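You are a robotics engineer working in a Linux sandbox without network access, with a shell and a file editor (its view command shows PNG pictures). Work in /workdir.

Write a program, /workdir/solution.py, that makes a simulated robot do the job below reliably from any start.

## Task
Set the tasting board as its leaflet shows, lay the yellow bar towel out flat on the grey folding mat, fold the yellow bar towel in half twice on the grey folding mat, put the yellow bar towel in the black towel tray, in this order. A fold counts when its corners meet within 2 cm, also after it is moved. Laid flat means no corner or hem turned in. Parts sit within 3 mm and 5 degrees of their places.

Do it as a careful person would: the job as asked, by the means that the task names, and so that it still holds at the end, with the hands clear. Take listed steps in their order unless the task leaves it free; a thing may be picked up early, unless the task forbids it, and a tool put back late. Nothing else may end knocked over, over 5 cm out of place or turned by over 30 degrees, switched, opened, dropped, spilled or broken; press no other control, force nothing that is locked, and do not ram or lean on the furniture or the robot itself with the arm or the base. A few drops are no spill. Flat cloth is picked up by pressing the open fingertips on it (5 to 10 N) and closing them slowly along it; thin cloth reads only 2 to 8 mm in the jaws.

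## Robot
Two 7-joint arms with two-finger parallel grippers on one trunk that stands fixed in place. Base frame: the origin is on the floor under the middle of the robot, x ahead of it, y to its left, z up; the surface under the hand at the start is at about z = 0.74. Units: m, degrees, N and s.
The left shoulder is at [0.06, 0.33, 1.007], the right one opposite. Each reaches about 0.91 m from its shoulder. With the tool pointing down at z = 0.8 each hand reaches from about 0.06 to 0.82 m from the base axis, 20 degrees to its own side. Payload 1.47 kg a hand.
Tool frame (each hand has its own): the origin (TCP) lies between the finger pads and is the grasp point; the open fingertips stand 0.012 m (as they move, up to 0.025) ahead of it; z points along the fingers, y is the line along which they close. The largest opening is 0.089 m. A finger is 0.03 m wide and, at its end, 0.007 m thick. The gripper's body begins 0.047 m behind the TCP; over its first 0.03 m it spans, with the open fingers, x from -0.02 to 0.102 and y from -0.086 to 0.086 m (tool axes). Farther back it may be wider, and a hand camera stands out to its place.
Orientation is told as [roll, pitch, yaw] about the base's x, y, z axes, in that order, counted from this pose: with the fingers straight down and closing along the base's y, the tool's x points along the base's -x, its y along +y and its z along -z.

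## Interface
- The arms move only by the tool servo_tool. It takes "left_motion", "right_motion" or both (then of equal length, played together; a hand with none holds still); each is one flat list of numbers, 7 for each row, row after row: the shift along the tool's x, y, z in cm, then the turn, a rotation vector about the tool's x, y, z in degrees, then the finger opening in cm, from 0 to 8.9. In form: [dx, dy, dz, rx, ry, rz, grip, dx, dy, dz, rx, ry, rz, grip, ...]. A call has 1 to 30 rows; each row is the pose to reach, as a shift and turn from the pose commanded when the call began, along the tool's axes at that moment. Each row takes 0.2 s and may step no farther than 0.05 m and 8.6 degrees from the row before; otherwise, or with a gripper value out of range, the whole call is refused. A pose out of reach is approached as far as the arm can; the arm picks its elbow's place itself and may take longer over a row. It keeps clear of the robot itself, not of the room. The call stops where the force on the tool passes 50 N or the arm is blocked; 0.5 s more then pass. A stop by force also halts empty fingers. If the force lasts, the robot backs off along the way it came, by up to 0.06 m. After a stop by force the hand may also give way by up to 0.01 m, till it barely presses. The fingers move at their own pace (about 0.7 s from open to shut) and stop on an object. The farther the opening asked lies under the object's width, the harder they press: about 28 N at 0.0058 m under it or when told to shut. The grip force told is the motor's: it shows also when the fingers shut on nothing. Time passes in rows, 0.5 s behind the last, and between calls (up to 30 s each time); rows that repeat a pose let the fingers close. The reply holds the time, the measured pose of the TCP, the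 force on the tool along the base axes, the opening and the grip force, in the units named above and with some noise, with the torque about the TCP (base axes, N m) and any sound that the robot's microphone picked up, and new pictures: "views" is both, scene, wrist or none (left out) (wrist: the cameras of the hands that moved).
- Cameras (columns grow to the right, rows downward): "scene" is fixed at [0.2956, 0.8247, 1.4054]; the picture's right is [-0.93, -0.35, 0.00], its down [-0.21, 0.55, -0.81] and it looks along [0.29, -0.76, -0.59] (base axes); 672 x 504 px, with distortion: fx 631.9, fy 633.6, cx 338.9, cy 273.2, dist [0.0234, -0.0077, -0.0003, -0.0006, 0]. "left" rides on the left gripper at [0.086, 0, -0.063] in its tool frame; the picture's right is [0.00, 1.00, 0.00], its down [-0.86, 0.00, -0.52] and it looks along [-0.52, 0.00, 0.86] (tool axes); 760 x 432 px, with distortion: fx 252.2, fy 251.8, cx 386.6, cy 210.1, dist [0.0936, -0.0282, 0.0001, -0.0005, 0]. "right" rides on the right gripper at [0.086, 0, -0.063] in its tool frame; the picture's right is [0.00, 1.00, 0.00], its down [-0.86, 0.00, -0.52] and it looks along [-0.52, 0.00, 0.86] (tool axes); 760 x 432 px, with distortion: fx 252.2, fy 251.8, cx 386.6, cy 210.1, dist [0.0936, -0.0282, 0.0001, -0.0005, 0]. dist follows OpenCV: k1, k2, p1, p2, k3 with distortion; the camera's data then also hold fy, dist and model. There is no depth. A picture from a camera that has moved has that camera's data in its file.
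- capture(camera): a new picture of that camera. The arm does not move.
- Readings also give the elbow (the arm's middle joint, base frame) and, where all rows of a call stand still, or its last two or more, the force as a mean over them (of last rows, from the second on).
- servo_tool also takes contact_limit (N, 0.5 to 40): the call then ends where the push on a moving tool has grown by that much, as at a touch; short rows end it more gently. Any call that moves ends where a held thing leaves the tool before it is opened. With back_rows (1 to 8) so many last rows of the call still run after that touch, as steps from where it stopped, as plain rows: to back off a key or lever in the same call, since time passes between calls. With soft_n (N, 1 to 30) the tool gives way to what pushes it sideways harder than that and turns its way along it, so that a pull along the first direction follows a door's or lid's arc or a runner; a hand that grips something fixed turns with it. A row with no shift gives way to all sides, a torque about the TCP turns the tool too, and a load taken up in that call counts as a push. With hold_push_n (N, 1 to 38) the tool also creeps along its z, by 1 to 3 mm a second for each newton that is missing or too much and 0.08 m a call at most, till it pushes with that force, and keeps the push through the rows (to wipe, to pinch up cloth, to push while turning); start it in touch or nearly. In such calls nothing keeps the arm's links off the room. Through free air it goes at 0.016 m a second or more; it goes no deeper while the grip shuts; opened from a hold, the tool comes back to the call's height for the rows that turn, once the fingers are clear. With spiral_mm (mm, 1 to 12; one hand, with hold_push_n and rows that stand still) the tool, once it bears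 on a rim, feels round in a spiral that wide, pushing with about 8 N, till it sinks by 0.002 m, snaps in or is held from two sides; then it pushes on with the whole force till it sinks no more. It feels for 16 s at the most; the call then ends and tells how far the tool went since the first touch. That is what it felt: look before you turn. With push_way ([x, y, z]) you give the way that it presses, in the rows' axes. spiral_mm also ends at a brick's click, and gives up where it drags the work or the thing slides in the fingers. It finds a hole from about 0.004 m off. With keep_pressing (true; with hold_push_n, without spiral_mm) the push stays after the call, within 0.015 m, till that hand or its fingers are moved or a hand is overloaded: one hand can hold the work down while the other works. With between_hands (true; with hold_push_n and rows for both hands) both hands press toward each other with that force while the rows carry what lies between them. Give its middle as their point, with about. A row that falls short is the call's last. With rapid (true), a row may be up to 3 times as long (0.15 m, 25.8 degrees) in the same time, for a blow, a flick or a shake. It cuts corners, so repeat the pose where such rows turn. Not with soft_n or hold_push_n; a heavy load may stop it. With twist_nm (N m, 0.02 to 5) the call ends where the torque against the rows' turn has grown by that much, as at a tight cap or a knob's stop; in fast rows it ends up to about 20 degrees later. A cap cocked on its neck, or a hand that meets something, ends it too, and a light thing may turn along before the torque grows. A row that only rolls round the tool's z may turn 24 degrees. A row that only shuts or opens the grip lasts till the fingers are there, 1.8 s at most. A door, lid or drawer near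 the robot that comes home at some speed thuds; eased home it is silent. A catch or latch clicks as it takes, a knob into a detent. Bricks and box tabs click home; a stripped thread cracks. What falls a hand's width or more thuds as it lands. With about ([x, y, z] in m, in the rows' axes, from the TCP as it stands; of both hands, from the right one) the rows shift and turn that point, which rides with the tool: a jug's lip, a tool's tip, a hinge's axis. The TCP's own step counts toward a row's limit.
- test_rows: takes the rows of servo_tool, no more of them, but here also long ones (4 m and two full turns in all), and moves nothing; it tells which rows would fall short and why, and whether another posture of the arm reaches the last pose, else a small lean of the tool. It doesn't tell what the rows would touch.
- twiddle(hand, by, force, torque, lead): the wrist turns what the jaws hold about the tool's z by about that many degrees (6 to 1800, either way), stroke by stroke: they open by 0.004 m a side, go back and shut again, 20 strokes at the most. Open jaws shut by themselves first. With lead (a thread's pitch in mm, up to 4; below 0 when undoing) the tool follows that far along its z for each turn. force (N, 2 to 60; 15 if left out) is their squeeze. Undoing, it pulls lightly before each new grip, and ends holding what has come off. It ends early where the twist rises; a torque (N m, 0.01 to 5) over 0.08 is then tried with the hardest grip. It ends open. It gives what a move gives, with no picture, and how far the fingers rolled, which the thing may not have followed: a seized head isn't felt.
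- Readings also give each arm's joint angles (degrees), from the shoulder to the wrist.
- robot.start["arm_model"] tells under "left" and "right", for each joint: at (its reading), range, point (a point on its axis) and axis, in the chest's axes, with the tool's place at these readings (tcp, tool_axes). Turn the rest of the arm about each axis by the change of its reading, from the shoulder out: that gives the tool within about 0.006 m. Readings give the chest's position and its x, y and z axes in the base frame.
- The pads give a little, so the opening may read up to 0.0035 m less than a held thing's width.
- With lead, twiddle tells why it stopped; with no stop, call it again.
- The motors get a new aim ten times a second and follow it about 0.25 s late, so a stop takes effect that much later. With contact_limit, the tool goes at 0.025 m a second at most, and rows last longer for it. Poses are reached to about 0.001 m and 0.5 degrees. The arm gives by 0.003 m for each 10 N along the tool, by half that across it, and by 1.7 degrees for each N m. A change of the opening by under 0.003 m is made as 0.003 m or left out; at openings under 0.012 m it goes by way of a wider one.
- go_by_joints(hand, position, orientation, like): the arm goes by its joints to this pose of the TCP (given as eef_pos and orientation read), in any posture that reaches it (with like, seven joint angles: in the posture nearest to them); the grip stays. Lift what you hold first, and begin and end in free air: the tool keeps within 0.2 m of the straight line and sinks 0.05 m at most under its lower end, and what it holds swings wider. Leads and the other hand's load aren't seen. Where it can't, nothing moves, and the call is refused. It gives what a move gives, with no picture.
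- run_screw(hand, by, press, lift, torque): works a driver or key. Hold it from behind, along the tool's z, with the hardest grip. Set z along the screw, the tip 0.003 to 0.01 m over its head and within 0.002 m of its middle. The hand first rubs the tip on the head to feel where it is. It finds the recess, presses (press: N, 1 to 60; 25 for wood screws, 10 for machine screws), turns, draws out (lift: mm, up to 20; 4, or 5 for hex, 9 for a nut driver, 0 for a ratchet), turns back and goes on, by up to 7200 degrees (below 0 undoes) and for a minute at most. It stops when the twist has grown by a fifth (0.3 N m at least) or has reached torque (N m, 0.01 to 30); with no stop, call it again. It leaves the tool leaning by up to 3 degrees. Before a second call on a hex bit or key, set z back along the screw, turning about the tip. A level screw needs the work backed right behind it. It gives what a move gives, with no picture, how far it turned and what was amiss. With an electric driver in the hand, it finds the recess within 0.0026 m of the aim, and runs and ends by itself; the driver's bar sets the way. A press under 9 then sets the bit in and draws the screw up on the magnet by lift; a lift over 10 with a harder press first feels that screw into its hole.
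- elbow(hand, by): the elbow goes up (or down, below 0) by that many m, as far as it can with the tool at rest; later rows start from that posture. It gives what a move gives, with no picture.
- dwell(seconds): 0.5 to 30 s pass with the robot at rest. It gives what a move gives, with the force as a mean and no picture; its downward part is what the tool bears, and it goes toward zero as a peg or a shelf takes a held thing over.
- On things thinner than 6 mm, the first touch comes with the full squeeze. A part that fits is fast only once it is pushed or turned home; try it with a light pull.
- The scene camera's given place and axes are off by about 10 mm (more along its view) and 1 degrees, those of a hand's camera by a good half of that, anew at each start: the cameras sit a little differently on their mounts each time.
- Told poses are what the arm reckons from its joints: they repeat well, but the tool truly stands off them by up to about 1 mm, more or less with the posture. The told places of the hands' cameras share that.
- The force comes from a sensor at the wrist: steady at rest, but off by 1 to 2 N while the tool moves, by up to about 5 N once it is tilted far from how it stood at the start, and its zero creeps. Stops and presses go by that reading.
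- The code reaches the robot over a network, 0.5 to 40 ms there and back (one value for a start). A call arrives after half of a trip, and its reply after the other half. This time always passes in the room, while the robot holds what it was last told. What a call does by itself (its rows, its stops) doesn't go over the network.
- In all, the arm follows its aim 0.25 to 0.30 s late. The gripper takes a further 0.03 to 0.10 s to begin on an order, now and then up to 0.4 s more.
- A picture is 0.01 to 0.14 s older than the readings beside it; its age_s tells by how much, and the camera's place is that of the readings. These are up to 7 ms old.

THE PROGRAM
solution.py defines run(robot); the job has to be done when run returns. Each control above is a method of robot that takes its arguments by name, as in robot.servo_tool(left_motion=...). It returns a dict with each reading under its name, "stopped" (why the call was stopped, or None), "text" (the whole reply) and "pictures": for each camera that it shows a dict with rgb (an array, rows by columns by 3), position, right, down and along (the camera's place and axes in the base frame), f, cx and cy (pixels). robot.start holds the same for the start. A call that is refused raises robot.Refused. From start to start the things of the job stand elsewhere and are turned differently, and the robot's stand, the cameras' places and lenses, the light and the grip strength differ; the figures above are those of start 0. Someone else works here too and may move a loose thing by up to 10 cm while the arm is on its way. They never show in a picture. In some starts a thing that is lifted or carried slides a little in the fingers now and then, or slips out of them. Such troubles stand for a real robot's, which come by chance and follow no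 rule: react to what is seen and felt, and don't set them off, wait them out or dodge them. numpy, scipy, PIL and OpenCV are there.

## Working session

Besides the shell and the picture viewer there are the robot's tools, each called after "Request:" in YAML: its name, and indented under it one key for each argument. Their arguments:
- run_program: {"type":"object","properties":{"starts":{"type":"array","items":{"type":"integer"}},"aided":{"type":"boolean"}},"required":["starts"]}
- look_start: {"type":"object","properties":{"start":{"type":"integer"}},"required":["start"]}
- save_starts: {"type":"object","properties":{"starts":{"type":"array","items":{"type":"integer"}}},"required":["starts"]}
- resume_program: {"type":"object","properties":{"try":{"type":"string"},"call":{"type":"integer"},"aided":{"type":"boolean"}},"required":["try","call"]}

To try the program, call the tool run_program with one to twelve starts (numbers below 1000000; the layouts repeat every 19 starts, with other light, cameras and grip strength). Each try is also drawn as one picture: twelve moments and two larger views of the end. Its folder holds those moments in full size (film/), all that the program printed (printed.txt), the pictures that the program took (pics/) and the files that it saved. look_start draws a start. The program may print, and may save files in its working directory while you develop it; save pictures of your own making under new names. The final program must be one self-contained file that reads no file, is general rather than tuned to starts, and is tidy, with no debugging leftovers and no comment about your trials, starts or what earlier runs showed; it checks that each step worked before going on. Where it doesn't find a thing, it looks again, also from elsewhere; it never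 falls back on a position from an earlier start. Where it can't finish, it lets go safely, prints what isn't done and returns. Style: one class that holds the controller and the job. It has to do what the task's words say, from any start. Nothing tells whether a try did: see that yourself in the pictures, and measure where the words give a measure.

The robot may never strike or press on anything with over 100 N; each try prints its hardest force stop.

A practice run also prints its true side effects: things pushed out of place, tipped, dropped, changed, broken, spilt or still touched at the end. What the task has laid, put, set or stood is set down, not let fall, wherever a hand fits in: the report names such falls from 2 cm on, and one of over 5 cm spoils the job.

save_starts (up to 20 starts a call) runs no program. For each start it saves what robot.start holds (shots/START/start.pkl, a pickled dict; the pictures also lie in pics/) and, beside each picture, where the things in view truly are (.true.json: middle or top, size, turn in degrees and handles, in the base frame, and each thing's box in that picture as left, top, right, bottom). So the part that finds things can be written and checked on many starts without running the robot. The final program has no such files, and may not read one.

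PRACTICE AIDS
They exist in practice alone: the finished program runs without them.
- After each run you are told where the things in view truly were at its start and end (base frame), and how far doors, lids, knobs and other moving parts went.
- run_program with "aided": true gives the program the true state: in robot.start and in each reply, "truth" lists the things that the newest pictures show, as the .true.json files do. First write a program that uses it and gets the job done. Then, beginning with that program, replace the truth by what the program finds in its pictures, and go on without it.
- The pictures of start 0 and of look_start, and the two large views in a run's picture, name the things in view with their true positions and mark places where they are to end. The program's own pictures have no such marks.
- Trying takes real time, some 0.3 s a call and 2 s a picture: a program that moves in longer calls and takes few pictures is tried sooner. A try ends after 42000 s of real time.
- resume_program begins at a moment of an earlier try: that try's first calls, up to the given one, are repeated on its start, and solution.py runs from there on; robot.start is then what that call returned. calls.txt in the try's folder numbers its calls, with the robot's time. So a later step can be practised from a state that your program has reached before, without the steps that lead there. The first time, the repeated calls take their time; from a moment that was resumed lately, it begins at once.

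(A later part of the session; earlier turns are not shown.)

```bash
cd /workdir && cat tmp/l.sh; cat dev/x.py; sh tmp/l.sh 12 | cut -c1-220
```

```text
# l.sh [n]: the newest n logs, short
cd /workdir; for d in $(ls -d runs/[0-9]* | tail -${1:-1}); do echo "== $d"; grep -v "${X:-look}" $d/log.txt | cut -c1-${W:-200} | sed 's/open [0-9.]* //; s/top //'; done
# helpers for aided experiments
KNOWN={}
def T(tag='',cam='scene'):
    out=j.robot.r.capture(camera=cam); j.robot.save('capture',{'camera':cam},out)
    for t in out['truth']: KNOWN[t['name']]=t
    t=KNOWN['yellow bar towel']; c=np.array(t['own_corners'])
    d=[norm(c[a]-c[b]) for a,b in ((0,1),(3,2),(0,3),(1,2),(0,2),(1,3))]
    log('#%d %s'%(j.robot.n-1,tag),str(np.round(c*1000).astype(int).tolist()).replace(' ',''),'top',int(t['top_z']*1000),'open',t['lies_open'],'d',*[int(x*1000) for x in d],'w %.1f %.1f'%(j.width(LEFT)*1000,j.width(RIGHT)*1000))
    return c
import glob,os
def pick(first,options):
    "the option for this run, by the number of run folders"
    n=max(int(os.path.basename(d)[:3]) for d in glob.glob('/workdir/runs/[0-9]*'))
    if not os.path.basename(os.getcwd()).startswith('%03d'%n): n+=1
    P=options[(n-first)%len(options)]; log('P',n,P); return P
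import pickle
def restore(run,idx):
    "take over what the job knew at a capture of an earlier try"
    j.__dict__.update(pickle.load(open('/workdir/runs/%s/rec/state_%04d.pkl'%(run,idx),'rb')))
START=int(os.getcwd().split('start')[-1]) if 'start' in os.getcwd() else 0
def quick():
    "to the flat towel, without setting the board"
    j.travel({RIGHT: REST[RIGHT]}); j.survey([]); Job.set_board=lambda s:s.survey([]); j.prepare()
    return j.lay_out()

def D(tag):
    "corner offsets from their mean"
    out=j.robot.r.capture(camera='scene'); j.robot.save('capture',{'camera':'scene'},out)
    for t in out['truth']: KNOWN[t['name']]=t
    c=np.array(KNOWN['yellow bar towel']['own_corners']); m=c.mean(0); m[2]=c[:,2].min()
    log('#%d %s'%(j.robot.n-1,tag),np.round(m*1000).astype(int),str(np.round((c-m)*1000).astype(int).tolist()).replace(' ',''),'max',int(norm(c[:,None]-c,axis=2).max()*1000),'w %.1f %.1f'%(j.width(LEFT)*1000,j.width(RIGHT)*1000))
def try_pinch(hand,corner,depth=.022,lean=30,thick=0,rise=0,force=6,h=.004,gap=.012):
    span,(cos,sin)=depth+gap,unit(lean); easy=easy_yaw(hand,corner['tip']); yaw=easy+wrap(corner['long']+180-easy)
    def fingers(width,up):
        roll=np.degrees(np.arcsin(thick/(max(width,.013)+.007)))-rise*ramp(width,depth+.001,depth-.009)
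        pin=beside(corner,0.03-0.015*cos,depth,0.015*sin+thick+up)
        pose=tipped(pin,yaw,roll*unit(corner['short'])-lean*unit(corner['long']),width); way=matrix(pose)[:3,1]
        return pose-(*way*np.sign(way[:2]@unit(corner['short']))*width/2,0,0,0)
    j.travel({hand:fingers(span,.08)},clear=.8,grip=span)
    old=corner['tip']
    corner={**corner,'tip':j.edge(j.see_close(hand,h),beside(corner,.03,0,0)[:2],corner['short'])-.03*unit(corner['long'])}
    j.go(hand,fingers(span,.025)); j.feel(hand,fingers(span,-.02),2); up=j.told[hand][2]-fingers(span,0)[2]
    widths=span,span,*np.linspace(span,.013,int((span-.013)/.0031)+1),.013,0,0,0
    j.play({hand:[(fingers(w,up),w) for w in widths]},hold_push_n=force)
    j.go(hand,j.shifted(hand,.004*unit(corner['short']),up=.02),rest=1); w=j.width(hand); j.look(hand)
    log('#%d pinch'%(j.robot.n-1),'edge %.0f'%(corner['tip'][0]*1000),'d',depth,'rise',rise,'up %.1f'%(up*1000),'W %.1f'%(w*1000))
    j.go(hand,j.shifted(hand,-.02*unit(corner['short']),up=-.015),pace=.01)
    j.work_fingers({hand:corner['short']+180},(0,.013,.025,.04,.04)); j.go(hand,j.shifted(hand,up=.05),pace=.02)
    return corner
def true_lowest(s,views,plies):
    out=s.robot.r.capture(camera='scene'); s.robot.save('capture',{'camera':'scene'},out)
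    c=np.array([t for t in out['truth'] if 'own_corners' in t and 'towel' in t['name']][0]['own_corners'])
    k=np.argsort(norm(c[:,:2]-s.told[views[0]['camera']][:2],axis=1))[:plies]
    return c[k].mean(0)
Job.lowest=true_lowest
== runs/090_start380
P 15 10 (0.034, 0.055)
  t36 calibrate 0.942 [ 0.789 -1.716 -2.38  -1.115  5.743  0.784]
  t59 calibrate 0.893 [ 4.015  1.707 -0.121  2.582 -1.45  -3.807]
  t66 flat? blunt [ 0.192 -0.551 -1.524 44.569] misfit [ -58.8   -133.721   -1.412 -268.255    9.406]
  t66 corners [(array([ 0.737, -0.125]), 1.0), (array([0.67 , 0.011]), 0.87), (array([ 0.738, -0.355]), 0.4), (array([ 0.738, -0.355]), 0.4), (array([ 0.848, -0.104]), 0.4), (array([ 0.848, -0.104]), 
  t66 pair {'worth': np.float64(0.6319129672050477), 'hem': 'short', 'order': ('left', 'right'), 'draw': array([-0.,  0.]), 'short': 'right', 'yaws': {'left': (np.float64(193.28054428100586), np.float
  t81 flat? blunt [-0.782 -0.548  0.191 42.626] misfit [ -60.308 -137.944   -2.098 -267.129   10.516]
  t81 corners [(array([ 0.721, -0.131]), 1.0), (array([0.655, 0.007]), 0.88), (array([ 0.729, -0.357]), 0.4), (array([ 0.729, -0.357]), 0.4), (array([ 0.831, -0.102]), 0.4), (array([ 0.831, -0.102]), 
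  t81 pair {'worth': np.float64(0.7937497419118882), 'hem': 'short', 'order': ('left', 'right'), 'draw': array([-0.,  0.]), 'short': None, 'yaws': {'left': (np.float64(193.1687183380127), np.float64(2
  t88 corner left [0.655 0.007] [array([0.655, 0.009])]
  t96 gather [1.9]
  t102 corner right [ 0.721 -0.131] [array([ 0.721, -0.127])]
  t110 gather [2.4]
  t123 taut 0.242 1.3
  t137 flat? blunt [ 4.142 -0.101  1.314  6.97 ] misfit [ 135.918 -140.172  127.784 -138.715    9.25 ]
  t137 corners [(array([ 0.298, -0.069]), 0.93), (array([ 0.704, -0.06 ]), 1.0), (array([ 0.704, -0.33 ]), 0.98), (array([ 0.306, -0.34 ]), 0.88)]
  t137 pair {'worth': np.float64(2.5173450073811896), 'hem': 'long', 'order': ('right', 'left'), 'draw': array([-0.07 , -0.001]), 'short': None, 'yaws': {'left': (np.float64(135.6028097808983), np.flo
  t142 corner right [ 0.298 -0.069] [array([ 0.296, -0.071])]
  t149 gather [1.9]
  t157 corner left [ 0.634 -0.062] [array([ 0.629, -0.02 ])]
  t164 gather [2.4]
  t174 taut 0.368 1.25
  t190 flat? blunt [4.864 2.037 9.105 4.135] misfit [ -3.071  -9.727  -1.407 -10.162  16.512]
  t238 flat? blunt [ 2.012  1.313 -0.101  2.744] misfit [ 0.044  0.437 -1.944 -2.338 10.339]
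LAID
  t243 middles {'left': array([ 0.459, -0.02 ]), 'right': array([ 0.458, -0.435])}
  t254 gather [2.4, 2.4]
#119 !! ['left hand out of reach, approached as far as the arm can: row 14 (row 14: joint 1 at its end (1 is at the shoulder); short by 0.016 m and 0.0 degrees)']
#120 !! ['left hand out of reach, approached as far as the arm can: row 2 (row 2: joint 1 at its end (1 is at the shoulder); short by 0.008 m and 0.0 degrees)']
#121 !! ['left hand out of reach, approached as far as the arm can: row 2 (row 2: joint 1 at its end (1 is at the shoulder); short by 0.007 m and 0.0 degrees)']
#122 !! ['left hand out of reach, approached as far as the arm can: row 1 (row 1: joint 1 at its end (1 is at the shoulder); short by 0.004 m and 0.0 degrees)']
  t273 FOLD1 [-1.841 -2.001 -0.503 10.162  4.227]
  t280 K [ 356.247 -456.044] [ 358.005 -454.2  ] 89.083
  t288 lifter 1.38 2.4
  t304 low -16.619 40.5
  t309 clasp 2.4
  t330 goal [ 487.971 -148.645] 177.444
#159 !! ['right hand out of reach, approached as far as the arm can: row 6 (row 6: joint 3, 5 at its end (1 is at the shoulder); short by 0.007 m and 5.0 degrees)']
#160 !! ['right hand out of reach, approached as far as the arm can: row 2 (row 2: joint 3, 5 at its end (1 is at the shoulder); short by 0.0 m and 5.0 degrees)']
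  t352 FOLD2 [-2.6   -5.183  3.806 -4.977  5.866]
  t358 K [ 359.066 -144.593] [ 359.922 -142.78 ] -88.502
  t366 lifter -0.366 4.5
  t382 low -17.132 35.75
  t391 clasp 4.5
  t414 tray seen True [720.151 205.409] [721.428 202.83 ]
  t433 TRAY [  0.372  -2.743  13.419 -28.706   9.725]
#198 end [798 303 745] [[-7,2,7],[2,-2,4],[-1,-1,3],[5,0,0]] max 14 w 88.8 88.3
== runs/090_start381
P 15 30 (0.028, 0.047)
  t36 calibrate 0.975 [ -2.058   7.297   3.763   1.647  -6.86  -13.122]
  t86 calibrate 0.815 [-7.468 -5.091  0.907  0.08   5.485 -2.579]
  t93 flat? blunt [ -1.458  -1.458  -0.515 122.518] misfit [ -59.255 -133.014 -121.155 -167.127   18.959]
  t93 corners [(array([ 0.708, -0.054]), 1.0), (array([0.646, 0.087]), 0.91), (array([ 0.82 , -0.034]), 0.4), (array([ 0.82 , -0.034]), 0.4), (array([ 0.697, -0.281]), 0.4), (array([ 0.697, -0.281]), 
  t93 pair {'worth': np.float64(0.8212093055248261), 'hem': 'short', 'order': ('left', 'right'), 'draw': array([-0.,  0.]), 'short': None, 'yaws': {'left': (np.float64(191.02183151245117), np.float64(
  t102 corner left [0.646 0.087] [array([0.647, 0.087])]
  t109 gather [2.4]
  t115 corner right [ 0.708 -0.054] [array([ 0.707, -0.053])]
  t123 gather [2.8]
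  t137 taut 0.248 1.1
  t152 flat? blunt [ 4.14  -0.821  2.031  8.382] misfit [ 137.161 -142.994  125.875 -139.367   11.152]
  t152 corners [(array([ 0.262, -0.032]), 0.93), (array([ 0.669, -0.032]), 1.0), (array([ 0.663, -0.299]), 0.97), (array([ 0.267, -0.303]), 0.86)]
  t152 pair {'worth': np.float64(2.513752929182631), 'hem': 'long', 'order': ('right', 'left'), 'draw': array([-0.01, -0.  ]), 'short': None, 'yaws': {'left': (np.float64(134.31616945541728), np.float
  t156 corner right [ 0.262 -0.032] [array([ 0.262, -0.035])]
  t163 gather [2.0]
  t170 corner left [ 0.659 -0.032] [array([ 0.659, -0.023])]
  t177 gather [2.8]
  t187 taut 0.368 1.4
  t202 flat? blunt [4.136 2.037 6.963 2.722] misfit [ -5.571 -10.283  -3.623 -12.203  15.843]
  t236 flat? blunt [ 2.724  2.034 -1.517  3.448] misfit [-2.304  0.115 -3.305 -7.175 10.534]
LAID
  t241 middles {'left': array([ 0.424, -0.006]), 'right': array([ 0.417, -0.419])}
  t257 gather [2.8, 2.8]
  t276 FOLD1 [-2.921 -1.967  0.429  7.5    3.018]
  t282 K [ 355.959 -421.402] [ 355.885 -423.447] 88.654
  t289 lifter 1.68 2.8
  t304 low -16.398 39.0
  t308 clasp 2.8
  t329 goal [ 487.983 -100.158] 172.364
  t353 FOLD2 [-5.172 -7.908  7.933 -3.231  5.737]
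  t358 K [354.886 -87.201] [356.825 -87.183] -89.817
  t366 lifter -0.866 13.2
  t382 low 13.231 19.75
  t395 clasp 2.4
  t417 tray seen True [670.741 254.551] [670.611 253.806]
  t436 TRAY [-15.542 143.444 -49.041 139.457  23.503]
#193 end [652 251 747] [[71,131,22],[49,134,8],[-60,-133,7],[-60,-132,0]] max 295 w 88.8 88.8
== runs/090_start384
P 0 10 (0.034, 0.055)
  t35 calibrate 0.958 [ 2.785 -0.887  4.284 -0.252  1.39  -3.73 ]
  t58 calibrate 0.9 [-0.906  4.973 -0.854 -0.017  1.456  0.611]
  t66 flat? blunt [-0.78   0.196  0.196 43.365] misfit [ -58.281 -134.762    2.193 -270.881    9.898]
  t66 corners [(array([ 0.762, -0.059]), 1.0), (array([0.698, 0.079]), 0.9), (array([ 0.874, -0.04 ]), 0.4), (array([ 0.874, -0.04 ]), 0.4), (array([ 0.759, -0.289]), 0.4), (array([ 0.759, -0.289]), 0
  t66 pair {'worth': np.float64(0.6527186679840089), 'hem': 'short', 'order': ('left', 'right'), 'draw': array([-0.,  0.]), 'short': 'right', 'yaws': {'left': (np.float64(192.9908218383789), np.float6
  t81 flat? blunt [-0.781 -0.781  0.408 45.316] misfit [ -59.147 -135.937   -2.518 -268.207   10.555]
  t81 corners [(array([ 0.704, -0.083]), 1.0), (array([0.641, 0.057]), 0.89), (array([ 0.817, -0.057]), 0.4), (array([ 0.817, -0.057]), 0.4), (array([ 0.704, -0.308]), 0.4), (array([ 0.704, -0.308]), 
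  t81 pair {'worth': np.float64(0.8027729040384293), 'hem': 'short', 'order': ('left', 'right'), 'draw': array([-0.,  0.]), 'short': None, 'yaws': {'left': (np.float64(192.5176658630371), np.float64(2
  t89 corner left [0.641 0.057] [array([0.641, 0.059])]
  t96 gather [1.9]
  t103 corner right [ 0.704 -0.083] [array([ 0.705, -0.078])]
  t110 gather [2.9]
  t122 taut 0.236 0.75
  t136 flat? blunt [ 6.279 -0.786  3.453  6.279] misfit [ 132.98  -140.848  130.759 -157.816   14.893]
  t136 corners [(array([ 0.293, -0.023]), 0.9), (array([0.695, 0.003]), 1.0), (array([ 0.706, -0.266]), 0.94), (array([ 0.305, -0.275]), 0.9)]
  t136 pair {'worth': np.float64(2.4284969145409048), 'hem': 'long', 'order': ('right', 'left'), 'draw': array([-0.02 , -0.001]), 'short': None, 'yaws': {'left': (np.float64(138.0236960354112), np.flo
  t140 corner right [ 0.293 -0.023] [array([ 0.291, -0.025])]
  t148 gather [1.7]
  t154 corner left [0.675 0.002] [array([0.697, 0.005])]
  t162 gather [2.4]
  t175 taut 0.386 0.85
  t191 flat? blunt [9.839 1.305 4.866 1.305] misfit [-8.104 -7.106 -4.608  3.558 14.088]
  t226 flat? blunt [ 2.721  2.037 -1.519  2.083] misfit [-1.202  2.943  3.527  3.246  5.596]
LAID
  t230 middles {'left': array([0.476, 0.013]), 'right': array([ 0.468, -0.402])}
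  t246 gather [2.4, 2.9]
  t264 FOLD1 [-4.511  1.633  0.817 11.514  4.009]
  t270 K [ 356.491 -406.163] [ 358.095 -408.006] 89.136
  t277 lifter 1.78 2.9
  t293 low -21.391 40.0
  t297 clasp 2.9
  t318 goal [488.684 -95.059] 174.896
  t341 FOLD2 [-5.239  2.334  5.564 -1.627  5.127]
  t346 K [356.155 -84.338] [357.986 -84.138] -88.836
  t355 lifter -0.566 12.7
  t370 low 13.923 19.75
  t384 clasp 2.9
  t406 tray seen True [719.205 255.434] [720.257 254.283]
  t424 TRAY [   2.882  210.274 -123.118  186.34    78.767]
#190 end [709 241 747] [[61,139,8],[88,133,1],[-77,-139,1],[-71,-134,0]] max 318 w 88.8 88.8
== runs/090_start385
P 15 10 (0.028, 0.047)
  t36 calibrate 0.926 [ 4.266 11.031 -5.243  0.776 -0.474  9.569]
  t87 calibrate 0.922 [-0.515  3.632 -0.332  0.055  3.018 -9.426]
  t94 flat? blunt [ 0.197  0.409 -0.568 42.173] misfit [ -59.806 -134.149    0.356 -270.991    9.68 ]
  t94 corners [(array([ 0.658, -0.024]), 1.0), (array([0.593, 0.113]), 0.88), (array([ 0.768, -0.004]), 0.4), (array([ 0.768, -0.004]), 0.4), (array([ 0.654, -0.253]), 0.39), (array([ 0.654, -0.253]),
  t94 pair {'worth': np.float64(0.7970801711082459), 'hem': 'short', 'order': ('left', 'right'), 'draw': array([-0.,  0.]), 'short': None, 'yaws': {'left': (np.float64(192.77863311767578), np.float64(
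  t103 corner left [0.593 0.113] [array([0.592, 0.115])]
  t110 gather [2.3]
  t116 corner right [ 0.658 -0.024] [array([ 0.657, -0.022])]
  t124 gather [2.3]
  t138 taut 0.242 1.35
  t151 flat? blunt [ 3.453 -0.785  2.041  4.866] misfit [ 139.021 -141.9    126.628 -142.374   10.652]
  t151 corners [(array([ 0.261, -0.001]), 0.94), (array([ 0.67, -0.01]), 1.0), (array([ 0.658, -0.278]), 0.97), (array([ 0.261, -0.269]), 0.92)]
  t151 pair {'worth': np.float64(2.540717092071842), 'hem': 'long', 'order': ('right', 'left'), 'draw': array([-0.,  0.]), 'short': None, 'yaws': {'left': (np.float64(133.08517802000625), np.float64(2
  t156 corner right [ 0.261 -0.001] [array([ 0.26 , -0.003])]
  t163 gather [2.1]
  t169 corner left [ 0.67 -0.01] [array([ 0.671, -0.009])]
  t177 gather [2.8]
  t190 taut 0.386 2.15
  t206 flat? blunt [13.345  2.038  4.865  2.038] misfit [-3.554 -9.178 -0.438 -6.214 13.598]
  t240 flat? blunt [ 0.624  2.038 -0.837  0.624] misfit [-0.365 -1.034  2.429  0.115  6.18 ]
LAID
  t245 middles {'left': array([0.375, 0.03 ]), 'right': array([ 0.365, -0.384])}
  t260 gather [2.8, 2.8]
  t280 FOLD1 [-3.079 -1.443 -0.836 11.5    4.267]
  t286 K [ 358.638 -392.589] [ 356.644 -398.509] 89.542
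  t293 lifter 1.78 2.8
  t309 low -18.383 39.0
  t313 clasp 2.8
  t335 goal [486.67  -73.044] 174.911
< truncated lines 218-403 >
...7  15.444]
  t258 flat? blunt [21.113  1.314  1.314  2.728] misfit [ -2.58   -1.47    0.042 -19.738  15.828]
  t258 corners [(array([0.331, 0.076]), 0.65), (array([0.598, 0.092]), 0.98), (array([ 0.597, -0.317]), 0.98), (array([ 0.327, -0.314]), 0.95)]
  t258 pair {'worth': np.float64(2.4818183716126536), 'hem': 'long', 'order': ('right', 'left'), 'draw': array([-0., -0.]), 'short': None, 'yaws': {'left': (np.float64(136.5799946627008), np.float64(4
  t263 corner right [ 0.597 -0.317] [array([ 0.593, -0.317])]
  t270 gather [2.0]
  t276 corner left [0.598 0.092] [array([0.599, 0.09 ])]
  t284 gather [1.7]
  t299 taut 0.398 1.3
  t315 flat? blunt [ 2.728  8.384 -0.101 -0.101] misfit [-3.885 -2.336  3.446  2.041  8.64 ]
  t334 flat? blunt [ 1.313  2.727 -0.101 -0.8  ] misfit [1.704 3.384 1.937 0.052 5.242]
LAID
  t339 middles {'left': array([0.483, 0.096]), 'right': array([ 0.478, -0.323])}
  t353 gather [2.3, 2.3]
  t371 FOLD1 [ 1.271  2.952 -1.17  14.671  2.518]
  t376 K [ 350.223 -325.82 ] [ 354.231 -324.076] 89.084
  t384 lifter -0.22 1.7
  t400 low 5.147 14.0
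  t413 clasp 2.6
  t434 goal [476.359   6.749] 172.437
  t455 FOLD2 [-0.676 -7.224  4.505  3.47   9.22 ]
  t460 K [340.776  25.391] [340.832  24.984] -93.85
  t469 lifter -0.666 12.9
  t484 low 12.369 20.75
  t498 clasp 2.6
  t520 tray seen True [719.035 356.456] [719.209 355.178]
#236 !! ['left hand out of reach, approached as far as the arm can: row 2 (row 2: joint 7 at its end (1 is at the shoulder); short by 0.005 m and 0.0 degrees)']
  t538 TRAY [-25.422 138.105 -47.181 174.931  39.993]
#240 end [705 351 741] [[37,139,6],[83,116,13],[-69,-130,0],[-51,-125,8]] max 289 w 88.8 88.8
== runs/090_start390
P 0 10 (0.034, 0.055)
  t41 calibrate 0.958 [ 4.164 -2.598 -0.668 -2.911  1.776 -7.459]
  t64 calibrate 0.854 [-13.268  -6.56    1.046  -2.014  -5.645   4.017]
  t71 flat? blunt [-1.511 -1.511 -0.541 40.69 ] misfit [ -60.654 -134.441    0.447 -272.778    8.962]
  t71 corners [(array([0.701, 0.046]), 1.0), (array([0.633, 0.177]), 0.89), (array([0.811, 0.068]), 0.4), (array([0.811, 0.068]), 0.4), (array([ 0.706, -0.185]), 0.4), (array([ 0.706, -0.185]), 0.4)]
  t71 pair {'worth': np.float64(0.6445399618148805), 'hem': 'short', 'order': ('left', 'right'), 'draw': array([-0.,  0.]), 'short': 'right', 'yaws': {'left': (np.float64(194.32529830932617), np.float
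  t87 flat? blunt [-1.754 -1.754 -0.536 42.631] misfit [ -60.153 -138.287   -3.616 -267.109    9.107]
  t87 corners [(array([0.657, 0.017]), 1.0), (array([0.589, 0.153]), 0.89), (array([0.767, 0.043]), 0.4), (array([0.767, 0.043]), 0.4), (array([ 0.667, -0.209]), 0.4), (array([ 0.667, -0.209]), 0.4)]
  t87 pair {'worth': np.float64(0.8045515608787537), 'hem': 'short', 'order': ('left', 'right'), 'draw': array([-0.,  0.]), 'short': None, 'yaws': {'left': (np.float64(194.15153121948242), np.float64(
  t95 corner left [0.589 0.153] [array([0.591, 0.153])]
  t102 gather [2.2]
  t109 corner right [0.657 0.017] [array([0.657, 0.02 ])]
  t116 gather [3.0]
  t131 taut 0.248 1.15
  t148 flat? blunt [ 4.142 -0.101  2.728  6.97 ] misfit [ 136.958 -142.604  124.594 -140.296   11.005]
  t148 corners [(array([ 0.259, -0.001]), 0.93), (array([0.666, 0.004]), 1.0), (array([ 0.66 , -0.263]), 0.95), (array([ 0.265, -0.271]), 0.88)]
  t148 pair {'worth': np.float64(2.515748886549411), 'hem': 'long', 'order': ('right', 'left'), 'draw': array([-0., -0.]), 'short': None, 'yaws': {'left': (np.float64(134.69904649939787), np.float64(2
  t152 corner right [ 0.259 -0.001] [array([ 0.257, -0.001])]
  t159 gather [2.2]
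  t166 corner left [0.666 0.004] [array([0.665, 0.007])]
  t173 gather [3.3]
  t186 taut 0.386 2.55
  t202 flat? blunt [20.409  1.313  8.384  2.728] misfit [ -5.3    -9.963  -1.235 -16.068  17.226]
  t236 flat? blunt [21.112  2.728 -1.507  3.431] misfit [ -3.561  -1.415   0.042 -16.508  14.261]
  t259 flat? blunt [21.112  1.314 -0.101  3.439] misfit [ -3.266  -1.013   0.946 -16.839  14.918]
  t259 corners [(array([0.281, 0.104]), 0.65), (array([0.547, 0.123]), 0.98), (array([ 0.554, -0.286]), 1.0), (array([ 0.283, -0.289]), 0.94)]
  t259 pair {'worth': np.float64(2.535164242809215), 'hem': 'long', 'order': ('left', 'right'), 'draw': array([-0.,  0.]), 'short': None, 'yaws': {'left': (np.float64(137.51484991732144), np.float64(4
  t266 corner left [0.547 0.123] [array([0.547, 0.123])]
  t274 gather [1.5]
  t279 corner left [0.547 0.123] [array([0.544, 0.124])]
  t287 gather [1.9]
  t292 corner right [ 0.554 -0.286] [array([ 0.555, -0.279])]
  t299 gather [3.0]
  t309 taut 0.371 0.9
  t326 flat? blunt [ 3.453  5.612 -0.117  4.865] misfit [-14.614  -0.576  -7.263 -13.066  15.819]
  t356 flat? blunt [ 2.041  2.041  0.628 -0.785] misfit [-0.145  4.239  1.857 -1.994  6.24 ]
LAID
  t361 middles {'left': array([0.415, 0.12 ]), 'right': array([ 0.43 , -0.293])}
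  t382 gather [3.0, 3.0]
  t400 FOLD1 [ 0.75   4.94  -0.633  7.833  3.779]
  t406 K [ 354.205 -307.825] [ 354.174 -309.888] 89.088
  t413 lifter 0.48 4.8
  t429 low -21.174 27.5
  t433 clasp 3.0
  t453 goal [493.095  -3.471] 174.912
  t474 FOLD2 [-2.298  2.962  5.028 -6.011  6.044]
  t478 K [353.07    2.839] [353.551   2.142] -85.325
  t487 lifter -0.966 3.3
  t503 low -18.306 29.75
  t513 clasp 4.4
  t535 tray seen True [671.966 355.456] [671.266 354.196]
#248 !! ['left hand out of reach, approached as far as the arm can: row 4 (row 4: joint 7 at its end (1 is at the shoulder); short by 0.003 m and 2.0 degrees)']
#249 !! ['left hand out of reach, approached as far as the arm can: row 3 (row 3: joint 7 at its end (1 is at the shoulder); short by 0.011 m and 8.0 degrees)']
  t556 TRAY [-9.025 14.751  4.698 -7.248  5.093]
#253 end [751 456 746] [[-5,13,4],[-3,-12,14],[2,2,0],[6,-3,0]] max 26 w 88.8 88.8
== runs/090_start392
P 15 10 (0.028, 0.047)
  t35 calibrate 0.951 [ -1.621   1.654 -11.137  -4.339  -8.542 -10.309]
  t58 calibrate 0.891 [-2.879  0.852 -0.514  7.392 -3.689 -9.457]
  t65 flat? blunt [-0.948 -1.945 -0.948 46.222] misfit [ -59.641 -133.776   -3.843 -268.138   10.019]
  t65 corners [(array([ 0.638, -0.019]), 1.0), (array([0.592, 0.127]), 0.89), (array([ 0.603, -0.244]), 0.4), (array([ 0.603, -0.244]), 0.4), (array([ 0.752, -0.011]), 0.4), (array([ 0.752, -0.011]), 
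  t65 pair {'worth': np.float64(0.8099056577682495), 'hem': 'short', 'order': ('left', 'right'), 'draw': array([-0.,  0.]), 'short': None, 'yaws': {'left': (np.float64(184.83953857421875), np.float64(
  t74 corner left [0.592 0.127] [array([0.593, 0.129])]
  t81 gather [2.4]
  t88 corner right [ 0.638 -0.019] [array([ 0.638, -0.018])]
  t95 gather [2.8]
  t109 taut 0.242 0.75
  t123 flat? blunt [ 2.721 -0.789  0.625  6.278] misfit [ 140.555 -141.983  124.013 -149.39    13.335]
  t123 corners [(array([ 0.259, -0.001]), 0.95), (array([ 0.67 , -0.006]), 1.0), (array([ 0.66 , -0.274]), 0.99), (array([ 0.266, -0.262]), 0.9)]
  t123 pair {'worth': np.float64(2.5754459436001453), 'hem': 'long', 'order': ('right', 'left'), 'draw': array([-0.,  0.]), 'short': None, 'yaws': {'left': (np.float64(133.58586988853244), np.float64(
  t127 corner right [ 0.259 -0.001] [array([ 0.26 , -0.003])]
  t134 gather [2.4]
  t141 corner left [ 0.67  -0.006] [array([ 0.672, -0.006])]
  t148 gather [2.8]
  t161 taut 0.386 2.1
  t178 flat? blunt [4.857 1.313 6.271 2.029] misfit [ -6.987  -9.368 -10.835  -5.039  18.547]
  t212 flat? blunt [19.698  1.314  1.314  1.314] misfit [ -0.247  -1.071  -0.604 -11.871  12.757]
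  t234 flat? blunt [21.113  2.728  1.314  0.607] misfit [ -1.689  -1.971  -1.027 -12.853  13.415]
  t234 corners [(array([0.237, 0.041]), 0.65), (array([0.505, 0.057]), 0.95), (array([ 0.505, -0.351]), 0.98), (array([ 0.236, -0.356]), 0.99)]
  t234 pair {'worth': np.float64(2.4223514473762413), 'hem': 'long', 'order': ('left', 'right'), 'draw': array([-0.,  0.]), 'short': None, 'yaws': {'left': (np.float64(136.71410021338616), np.float64(
  t242 corner left [0.505 0.057] [array([0.505, 0.059])]
  t249 gather [2.0]
  t254 corner right [ 0.505 -0.351] [array([ 0.504, -0.348])]
  t262 gather [2.0]
  t274 taut 0.386 1.1
  t291 flat? blunt [ 0.625  5.546  2.038 -0.107] misfit [-2.386 -1.293 -4.756 -0.816 12.499]
  t310 flat? blunt [ 0.626  0.626  3.452 -0.787] misfit [ 2.503  3.646 -3.568 -0.798  8.429]
LAID
  t314 middles {'left': array([0.385, 0.056]), 'right': array([ 0.368, -0.359])}
  t331 gather [2.8, 2.8]
  t350 FOLD1 [-1.106  4.959 -4.172 10.671  5.458]
  t356 K [ 351.768 -359.396] [ 353.751 -361.541] 88.612
  t363 lifter 0.58 2.4
  t379 low -21.19 37.5
  t383 clasp 2.8
  t404 goal [486.357 -37.249] 178.757
  t425 FOLD2 [-6.55  11.854  5.526 -3.028  7.313]
  t430 K [349.032 -34.046] [348.718 -35.113] -82.687
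  t438 lifter -0.766 2.8
  t453 low -18.068 21.0
  t462 clasp 4.4
  t485 tray seen True [620.604 306.167] [622.572 303.591]
#225 !! ['left hand out of reach, approached as far as the arm can: row 7 (row 7: joint 6 at its end (1 is at the shoulder); short by 0.009 m and 6.0 degrees)']
  t511 TRAY [-11.926   7.54    6.875   2.915  11.752]
#231 end [695 412 745] [[-10,13,10],[-7,-11,13],[7,2,0],[10,-5,5]] max 27 w 88.8 88.8
== runs/090_start393
P 15 30 (0.034, 0.055)
  t35 calibrate 0.973 [-3.137  2.389  0.806  1.304  1.335 13.713]
  t58 calibrate 0.798 [ -5.911   0.452 -12.898   3.615  -0.873  -1.646]
  t65 flat? blunt [-1.754 -0.782  0.424 44.57 ] misfit [ -58.81  -134.909   -0.483 -272.967   10.308]
  t65 corners [(array([ 0.696, -0.056]), 1.0), (array([0.625, 0.081]), 0.93), (array([ 0.804, -0.033]), 0.4), (array([ 0.804, -0.033]), 0.4), (array([ 0.696, -0.283]), 0.39), (array([ 0.696, -0.283]),
  t65 pair {'worth': np.float64(0.8417850065231324), 'hem': 'short', 'order': ('left', 'right'), 'draw': array([-0.,  0.]), 'short': None, 'yaws': {'left': (np.float64(193.83434104919434), np.float64(
  t74 corner left [0.625 0.081] [array([0.626, 0.082])]
  t81 gather [1.9]
  t88 corner right [ 0.696 -0.056] [array([ 0.697, -0.056])]
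  t95 gather [2.4]
  t108 taut 0.242 0.8
  t122 flat? blunt [ 4.142 -1.507  4.142  6.97 ] misfit [ 136.994 -141.383  123.766 -150.563   14.575]
  t122 corners [(array([ 0.257, -0.001]), 0.93), (array([0.664, 0.006]), 1.0), (array([ 0.657, -0.263]), 0.93), (array([ 0.263, -0.261]), 0.88)]
  t122 pair {'worth': np.float64(2.5167964430075864), 'hem': 'long', 'order': ('right', 'left'), 'draw': array([-0., -0.]), 'short': None, 'yaws': {'left': (np.float64(134.77506001175482), np.float64(
  t126 corner right [ 0.257 -0.001] [array([ 0.257, -0.001])]
  t134 gather [1.9]
  t140 corner left [0.664 0.006] [array([0.661, 0.009])]
  t147 gather [1.9]
  t157 taut 0.368 1.1
  t173 flat? blunt [ 2.722  2.037 14.801  2.722] misfit [ -4.25  -28.318  -0.014  -6.237  16.456]
  t190 flat? blunt [ 4.138  2.035 -0.104  2.035] misfit [-5.093 -3.    -0.402 -6.154 10.363]
  t212 flat? blunt [ 1.309  2.036 -0.105  2.722] misfit [-2.198 -3.    -1.332 -4.684  9.13 ]
LAID
  t217 middles {'left': array([0.429, 0.057]), 'right': array([ 0.42 , -0.353])}
  t235 gather [2.4, 2.9]
  t253 FOLD1 [ -2.53   -1.542 -11.052   6.86    9.454]
Traceback (most recent call last):
  File "/workdir/dev/dbg.py", line 34, in launch
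    if step: step(j,g)
             ~~~~^^^^^
  File "/workdir/dev/dbg.py", line 40, in step
    g.update(j=j,log=log); exec(compile(open('/workdir/dev/x.py').read(),'x.py','exec'),g); exec(compile(text,'trial','exec'),g)
                                                                                            ~~~~^^^^^^^^^^^^^^^^^^^^^^^^^^^^^^^^
  File "trial", line 8, in <module>
  File "main.py", line 1649, in do_towel
    self.fold_across(chart)
    ~~~~~~~~~~~~~~~~^^^^^^^
  File "main.py", line 1603, in fold_across
    corner = self.take_end(RIGHT, self.squared(chart, corner, 0.3), 2)
  File "main.py", line 1559, in take_end
    corner = self.lift_end(other, corner, plies)
  File "main.py", line 1536, in lift_end
    before, corner = corner, self.squared(self.see_close(hand, 0.002 * plies), corner)
                                          ~~~~~~~~~~~~~~^^^^^^^^^^^^^^^^^^^^^
  File "main.py", line 1125, in see_close
    raise Mishap('the towel is not where it was')
RuntimeError: the towel is not where it was

== runs/090_start395
P 0 10 (0.028, 0.047)
  t36 calibrate 0.942 [ 3.302  7.682  0.087  3.455 -1.022 -2.534]
  t87 calibrate 0.927 [ 2.265  5.854  4.537  1.589 -4.185 -0.368]
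  t95 flat? blunt [-1.511 -0.784 -0.541 39.72 ] misfit [ -58.6   -133.606    1.448 -274.42     8.275]
  t95 corners [(array([0.679, 0.002]), 1.0), (array([0.608, 0.135]), 0.92), (array([0.788, 0.022]), 0.4), (array([0.788, 0.022]), 0.4), (array([ 0.675, -0.229]), 0.4), (array([ 0.675, -0.229]), 0.4)]
  t95 pair {'worth': np.float64(0.8314779764413834), 'hem': 'short', 'order': ('left', 'right'), 'draw': array([-0.,  0.]), 'short': None, 'yaws': {'left': (np.float64(194.0534152984619), np.float64(2
  t103 corner left [0.608 0.135] [array([0.609, 0.135])]
  t110 gather [2.3]
  t117 corner right [0.679 0.002] [array([0.679, 0.003])]
  t125 gather [2.7]
  t138 taut 0.242 1.5
  t152 flat? blunt [ 2.718 -2.2    2.04  14.757] misfit [ 139.897 -141.802  112.598 -141.65    12.914]
  t152 corners [(array([ 0.262, -0.005]), 0.95), (array([ 0.672, -0.012]), 1.0), (array([ 0.658, -0.28 ]), 0.97), (array([ 0.275, -0.273]), 0.75)]
  t152 pair {'worth': np.float64(2.574324480323122), 'hem': 'long', 'order': ('right', 'left'), 'draw': array([-0.01,  0.  ]), 'short': None, 'yaws': {'left': (np.float64(132.95945925653808), np.float
  t157 corner right [ 0.262 -0.005] [array([ 0.262, -0.006])]
  t164 gather [1.9]
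  t170 corner left [ 0.662 -0.012] [array([ 0.668, -0.008])]
  t178 gather [2.3]
  t190 taut 0.38 1.6
  t206 flat? blunt [6.276 2.034 4.138 2.034] misfit [ -3.972 -12.048 -10.11   -3.927  16.287]
  t241 flat? blunt [ 1.314 -1.498 -0.101  1.322] misfit [  0.38  -14.171  -0.105   2.663   4.238]
LAID
Traceback (most recent call last):
  File "/workdir/dev/dbg.py", line 34, in launch
    if step: step(j,g)
             ~~~~^^^^^
  File "/workdir/dev/dbg.py", line 40, in step
    g.update(j=j,log=log); exec(compile(open('/workdir/dev/x.py').read(),'x.py','exec'),g); exec(compile(text,'trial','exec'),g)
                                                                                            ~~~~^^^^^^^^^^^^^^^^^^^^^^^^^^^^^^^^
  File "trial", line 8, in <module>
  File "main.py", line 1646, in do_towel
    self.fold_lengthwise(chart)
    ~~~~~~~~~~~~~~~~~~~~^^^^^^^
  File "main.py", line 1496, in fold_lengthwise
    middles[hand] = np.mean([self.end(close, corner, BREADTH / 2) for corner in ends[hand]], 0)
                             ~~~~~~~~^^^^^^^^^^^^^^^^^^^^^^^^^^^^
  File "main.py", line 1083, in end
    return self.edge(chart, hem - along + inset * unit(corner['short']), corner['long'])
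           ~~~~~~~~~^^^^^^^^^^^^^^^^^^^^^^^^^^^^^^^^^^^^^^^^^^^^^^^^^^^^^^^^^^^^^^^^^^^^
  File "main.py", line 1076, in edge
    raise Mishap('the towel is not where it was')
RuntimeError: the towel is not where it was
```

```bash
cd /workdir && for s in 385 386 388; do echo == $s; sed -n '/LAID/,$p' runs/090_start$s/log.txt | grep -v look | grep -v '^  File\|^    ' | cut -c1-150; done; echo == 387; grep 'flat?\|mishap\|fetch' runs/090_start387/log.txt | cut -c1-150; echo; grep look runs/090_start381/log.txt | tail -16 | cut -c1-200
```

```text
== 385
LAID
  t245 middles {'left': array([0.375, 0.03 ]), 'right': array([ 0.365, -0.384])}
  t260 gather [2.8, 2.8]
  t280 FOLD1 [-3.079 -1.443 -0.836 11.5    4.267]
  t286 K [ 358.638 -392.589] [ 356.644 -398.509] 89.542
  t293 lifter 1.78 2.8
  t309 low -18.383 39.0
  t313 clasp 2.8
  t335 goal [486.67  -73.044] 174.911
  t358 FOLD2 [-3.22  -0.17   4.095 -2.22   3.815]
  t362 K [357.026 -57.529] [358.422 -59.886] -87.624
  t370 lifter -0.966 11.3
  t385 low 4.976 20.75
  t398 clasp 2.8
  t420 tray seen True [620.253 306.99 ] [620.021 303.859]
#192 !! ['left hand out of reach, approached as far as the arm can: row 7 (row 7: joint 6 at its end (1 is at the shoulder); short by 0.009 m and 6.0 
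  t448 TRAY [ -10.761  183.724 -104.514  172.653   79.427]
#198 end [615 293 745] [[52,142,0],[85,106,0],[-71,-126,4],[-67,-124,0]] max 294 w 88.8 88.3
== 386
LAID
  t247 middles {'left': array([ 0.474, -0.014]), 'right': array([ 0.468, -0.425])}
  t263 gather [3.0, 2.2]
  t281 FOLD1 [-2.922 -3.967 -1.638  9.495  3.925]
  t288 K [ 360.581 -436.499] [ 360.49  -438.547] 89.532
  t296 lifter 2.48 2.2
  t311 low -17.05 38.5
  t315 clasp 3.0
  t336 goal [ 491.083 -123.058] 174.853
  t360 FOLD2 [-1.227 -0.672  2.159 -3.5    3.003]
  t364 K [ 358.964 -119.49 ] [ 355.223 -123.901] -87.584
  t373 lifter -0.866 11.8
  t389 low -1.458 19.0
  t403 clasp 3.0
  t425 tray seen True [721.44  255.907] [721.804 254.369]
  t443 TRAY [  13.408  186.733 -105.691  171.698   60.501]
#196 end [703 236 741] [[64,136,4],[98,113,10],[-83,-127,11],[-79,-121,0]] max 301 w 88.8 88.8
== 388
LAID
  t352 middles {'left': array([ 0.427, -0.029]), 'right': array([ 0.418, -0.446])}
  t363 gather [0.0, 2.4]
Traceback (most recent call last):
RuntimeError: the middle of the towel is missed

== 387
  t66 flat? blunt [ 0.02  -0.964  2.165 41.788] misfit [ -59.86  -134.157    5.291 -277.915    9.325]
  t124 flat? blunt [ 4.862 -0.794  2.034  7.689] misfit [ 136.757 -142.051  122.728 -148.341   15.009]
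  t176 flat? blunt [9.799 1.314 6.259 2.728] misfit [-10.657 -10.616  -8.609 -10.366  19.72 ]
  t211 flat? blunt [ 5.555  1.313 -0.101  2.727] misfit [-4.433  3.031  2.075 -8.329 10.184]
  t233 flat? blunt [ 4.142  2.025 -0.101  2.728] misfit [-5.186  1.877  1.393 -7.626 10.065]
  t288 flat? blunt [ 9.799  2.728 -1.515  5.556] misfit [-13.606   0.952  -2.472 -13.001  18.13 ]
  t322 flat? blunt [ 2.737  1.313 -0.101  3.439] misfit [ -9.061   0.073   0.711 -14.152  16.38 ]
  t375 flat? blunt [ 9.798  1.313 -1.515  4.141] misfit [-11.776   1.897  -0.812 -16.237  16.317]
  t409 flat? blunt [ 4.141  2.727 -0.101  4.141] misfit [-3.418  1.907 -0.307 -7.609 11.025]

#126 look left [[482,-428,743],[488,-425,752],[485,-19,753],[485,-17,747]] top 758 open 0.52 d 11 6 411 406 409 408
#134 look right [[399,-412,780],[414,-414,778],[486,-38,753],[487,-35,747]] top 908 open 0.37 d 15 6 388 383 384 387
#136 look right [[399,-412,780],[414,-414,778],[486,-38,753],[487,-35,747]] top 908 open 0.37 d 15 6 388 383 384 387
#138 look right [[399,-412,780],[414,-415,778],[486,-38,753],[487,-35,747]] top 908 open 0.37 d 15 6 388 384 384 388
#142 look right [[403,-412,782],[430,-418,783],[486,-38,753],[487,-36,747]] top 908 open 0.37 d 27 6 386 385 384 387
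#149 look left [[471,-380,956],[469,-360,950],[486,-100,753],[487,-98,747]] top 956 open 0.36 d 20 6 351 326 346 331
#153 look right [[483,-93,779],[481,-90,760],[488,-92,752],[489,-90,746]] top 782 open 0.26 d 19 6 33 10 27 16
#157 look right [[488,-84,748],[488,-86,743],[490,-90,743],[490,-89,741]] top 763 open 0.27 d 5 2 8 4 8 4
#159 look right [[488,-84,748],[488,-86,743],[490,-90,743],[490,-89,741]] top 763 open 0.27 d 5 2 8 4 8 4
#167 look left [[418,-93,786],[397,-117,758],[508,-103,751],[509,-101,744]] top 895 open 0.24 d 42 7 100 112 97 113
#169 look left [[419,-93,786],[398,-116,758],[508,-103,751],[509,-101,744]] top 895 open 0.24 d 41 7 99 110 96 112
#171 look left [[419,-93,786],[397,-116,758],[508,-103,751],[509,-101,744]] top 895 open 0.24 d 42 7 99 111 96 113
#175 look left [[410,-96,785],[395,-110,764],[508,-103,751],[509,-101,744]] top 895 open 0.25 d 29 7 107 113 103 116
#183 look left [[689,164,1096],[661,189,1064],[591,116,754],[591,118,746]] top 1096 open 0.16 d 49 8 366 326 358 333
#187 look left [[710,351,815],[689,373,778],[592,115,756],[592,117,748]] top 815 open 0.32 d 47 8 270 276 270 275
#191 look left [[723,382,769],[701,385,755],[592,118,754],[592,119,747]] top 806 open 0.35 d 26 7 294 288 295 287
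```

```bash
cd /workdir && ls runs | awk -F_ '{print $1}' | uniq -c | awk '{printf "%s(%s) ", $2,$1}'; echo; ls runs/077*/ ; wc dev/*.py; grep -n "^def \|^    \"" dev/x_old.py dev/x_scoop.py | cut -c1-170
```

```text
002(1) 003(1) 004(4) 005(1) 006(6) 007(2) 008(4) 009(6) 010(4) 011(6) 012(1) 013(1) 014(1) 015(1) 016(10) 017(9) 018(3) 019(9) 020(1) 021(1) 022(6) 023(4) 024(1) 025(6) 026(1) 027(1) 028(1) 029(1) 030(1) 031(1) 032(1) 033(1) 034(1) 035(1) 036(1) 037(1) 038(1) 039(1) 040(1) 041(6) 042(6) 043(6) 044(6) 045(1) 046(1) 047(1) 048(12) 049(12) 050(1) 051(1) 052(1) 053(1) 054(1) 055(1) 056(1) 057(1) 058(1) 059(1) 060(1) 061(1) 062(1) 063(1) 064(1) 065(1) 066(1) 067(1) 068(1) 069(1) 070(1) 071(1) 072(1) 073(1) 074(1) 075(1) 076(1) 077(1) 078(1) 079(1) 080(1) 081(1) 082(1) 083(1) 084(1) 085(1) 086(1) 087(1) 088(1) 089(1) 090(12) 
calls.txt
film
film.png
log.txt
main.py
pics
printed.txt
rec
solution.py
  140   546  7883 dev/b2.py
   88   352  4978 dev/base.py
   41   199  2538 dev/dbg.py
   53   171  3378 dev/ef.py
   19    56  1215 dev/vis.py
   55   189  3700 dev/x.py
  453  1466 25552 dev/x_old.py
   95   318  5757 dev/x_scoop.py
  944  3297 55001 total
dev/x_old.py:3:def T(tag='',cam='scene'):
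dev/x_old.py:10:def gather(spots,span,force):
dev/x_old.py:11:    "symmetric pinch; spots: hand -> (xy,yaw)"
dev/x_old.py:21:def pick(first,options):
dev/x_old.py:22:    "the option for this run, by the number of run folders"
dev/x_old.py:27:def ends(c):
dev/x_old.py:29:def letgo(hands,w=.035):
dev/x_old.py:32:def fold1(c,mat,span=.05,force=6,off=0.,lean=0,inset=.022):
dev/x_old.py:45:def crease(c,inset=.118,force=6):
dev/x_old.py:54:def fold2(c,mat,inset=.06,span=.056,force=8,off=0.,lean=0,sg=1):
dev/x_old.py:68:def stow(c,tray,depth=.052,force=8,sg=1,lean=0):
dev/x_old.py:84:def ungather(hand,span,force=4):
dev/x_old.py:88:def iron(hand,at,way,yaw,stroke=.06,force=5,hover=.012,back=.04):
dev/x_old.py:89:    "closed fingers slide up to 'at', press, and the leading one irons outward"
dev/x_old.py:98:def flip2(c,inset=.06,depth=.048,force=7,apex=.12,delta=0,cam=RIGHT):
dev/x_old.py:118:def stow2(c,tray,inset=.055,depth=.06,force=8):
dev/x_old.py:139:def restore(run,idx):
dev/x_old.py:140:    "take over what the job knew at a capture of an earlier try"
dev/x_old.py:142:def stow3(chart,depth=.05,force=6,inset=.062,sg=-1,lean=0):
dev/x_old.py:165:def press(hand,xy,yaw,force,width=0,z0=.80,hold=0):
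dev/x_old.py:172:def quick():
dev/x_old.py:173:    "to the flat towel, without setting the board"
dev/x_old.py:176:def fold2x(chart,inset,depth,more=0.,force=7,side=.006):
dev/x_old.py:190:def stowx(chart,inset,depth,force=8):
dev/x_old.py:211:def strip():
dev/x_old.py:212:    "the folded towel's outline corners by the right camera"
dev/x_old.py:215:def midfold(q,inset=.008,span=.056,force=6,lean=0,cam=LEFT,sg=1):
dev/x_old.py:224:def twofold(q,inset=.008,span=.056,force=6,tent=.07,far=.112,low=.035,w2=.06,out=6,lean=0,endup=.008,dy=0.):
dev/x_old.py:251:def onefold(q,hand=RIGHT,inset=.008,span=.056,force=6,tent=.01,far=.068,low=.012,w2=.06,sg=1,lean=0,endup=.008,dy=0.,fast=.02):
dev/x_old.py:277:def sidecarry(chart,depth=.045,force=7,at=.5,lean=20,endup=.018,flip=False):
dev/x_old.py:298:def two(c,way,gap,z,yaw0,lean=0):
dev/x_old.py:299:    "way: heading from right hand to left"
dev/x_old.py:301:def swing(drop,end,tag,span=.03,lean=0,endup=.005,slide=.08):
dev/x_old.py:302:    "lift, turn side by side, draw down till the hands are at end"
dev/x_old.py:313:def place2(): return min(j.mat[1,3]+.09,j.board_end()-.17)
dev/x_old.py:314:def across(chart,inset=.022):
dev/x_old.py:324:def along(chart,inset=.008,span=.056,force=6,tent=.02,back=.025,low=.012,w2=.07,dy=0.):
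dev/x_old.py:341:def two(c,way,gap,z,yaw0,lean=0,tilt=0):
dev/x_old.py:342:    "way: heading from right hand to left"
dev/x_old.py:344:def swing(drop,end,tag,span=.03,lands=({},),tilt=0):
dev/x_old.py:345:    "lift, turn side by side, draw down till the hands are at end"
dev/x_old.py:366:def place2(): return min(j.mat[1,3]+.09,j.board_end()-.17)
dev/x_old.py:367:def across(chart,inset=.022,off=0.):
dev/x_old.py:376:def gather2(P,span,force,iron=0):
dev/x_old.py:383:def along(chart,far_in=.012,near_in=0,tilt=0,span=.075,force=10,iron=0,**kw):
dev/x_old.py:393:def brink(): return j.mat[0,3]-.19
dev/x_old.py:394:def lengthwise(chart,over=.035,inset=.022,y=None):
dev/x_old.py:412:def jaw(tip,way,tilt,width,yaw):
dev/x_old.py:413:    "the lower finger's inner tip edge at a point"
dev/x_old.py:417:def strip():
dev/x_old.py:420:def scoop(hand,E,way,at=.085,lean=12,span=.085,shut=.04,force=10,tilt=58,w=.035,depth=.028,cam=None):
dev/x_old.py:439:def flip(E,way,yaw,L=.382,tilt=30):
dev/x_scoop.py:3:def T(tag='',cam='scene'):
dev/x_scoop.py:11:def pick(first,options):
dev/x_scoop.py:12:    "the option for this run, by the number of run folders"
dev/x_scoop.py:17:def restore(run,idx):
dev/x_scoop.py:18:    "take over what the job knew at a capture of an earlier try"
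dev/x_scoop.py:21:def quick():
dev/x_scoop.py:22:    "to the flat towel, without setting the board"
dev/x_scoop.py:26:def D(tag):
dev/x_scoop.py:27:    "corner offsets from their mean"
dev/x_scoop.py:32:def tilted(edge,inward,yaw,depth,tilt,span,up=0.):
dev/x_scoop.py:33:    "fingertips' outer corner that deep inside an edge"
dev/x_scoop.py:37:def strip(near=None,h=.006):
dev/x_scoop.py:40:def near_yaw(hand,xy,yaw): return easy_yaw(hand,xy)+wrap(yaw-easy_yaw(hand,xy))
dev/x_scoop.py:41:def tipped(p,yaw,lean,width=0):
dev/x_scoop.py:42:    "the middle of the fingertips at a point"
dev/x_scoop.py:44:def lift_loop(hand,K,long,short,inset=.035,depth=.028,lean=30,force=6,thick=.0):
dev/x_scoop.py:57:def u3(h): return np.r_[unit(h),0]
dev/x_scoop.py:58:def clasp(hand,p,u,c,skew=35,near=None):
dev/x_scoop.py:59:    "fingertips at p on cloth whose inward way is u and whose closed side lies toward c"
dev/x_scoop.py:63:def scoop(hand,K,long,short,h=.14,down=.06,a=.032,turn=30,skew=35,w=.06,inset=.03,depth=.028,inward=.05,show=True,**kw):
dev/x_scoop.py:79:def pitched(hand,p,long,short,beta,skew=35):
dev/x_scoop.py:80:    "the cloth hangs from the fingers, swung by beta toward long"
dev/x_scoop.py:82:def flip(hand,K,long,short,a=.042,b=.075,beta=30,drag=.14,cam=True):
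dev/x_scoop.py:92:def unclasp(hand,L):
```

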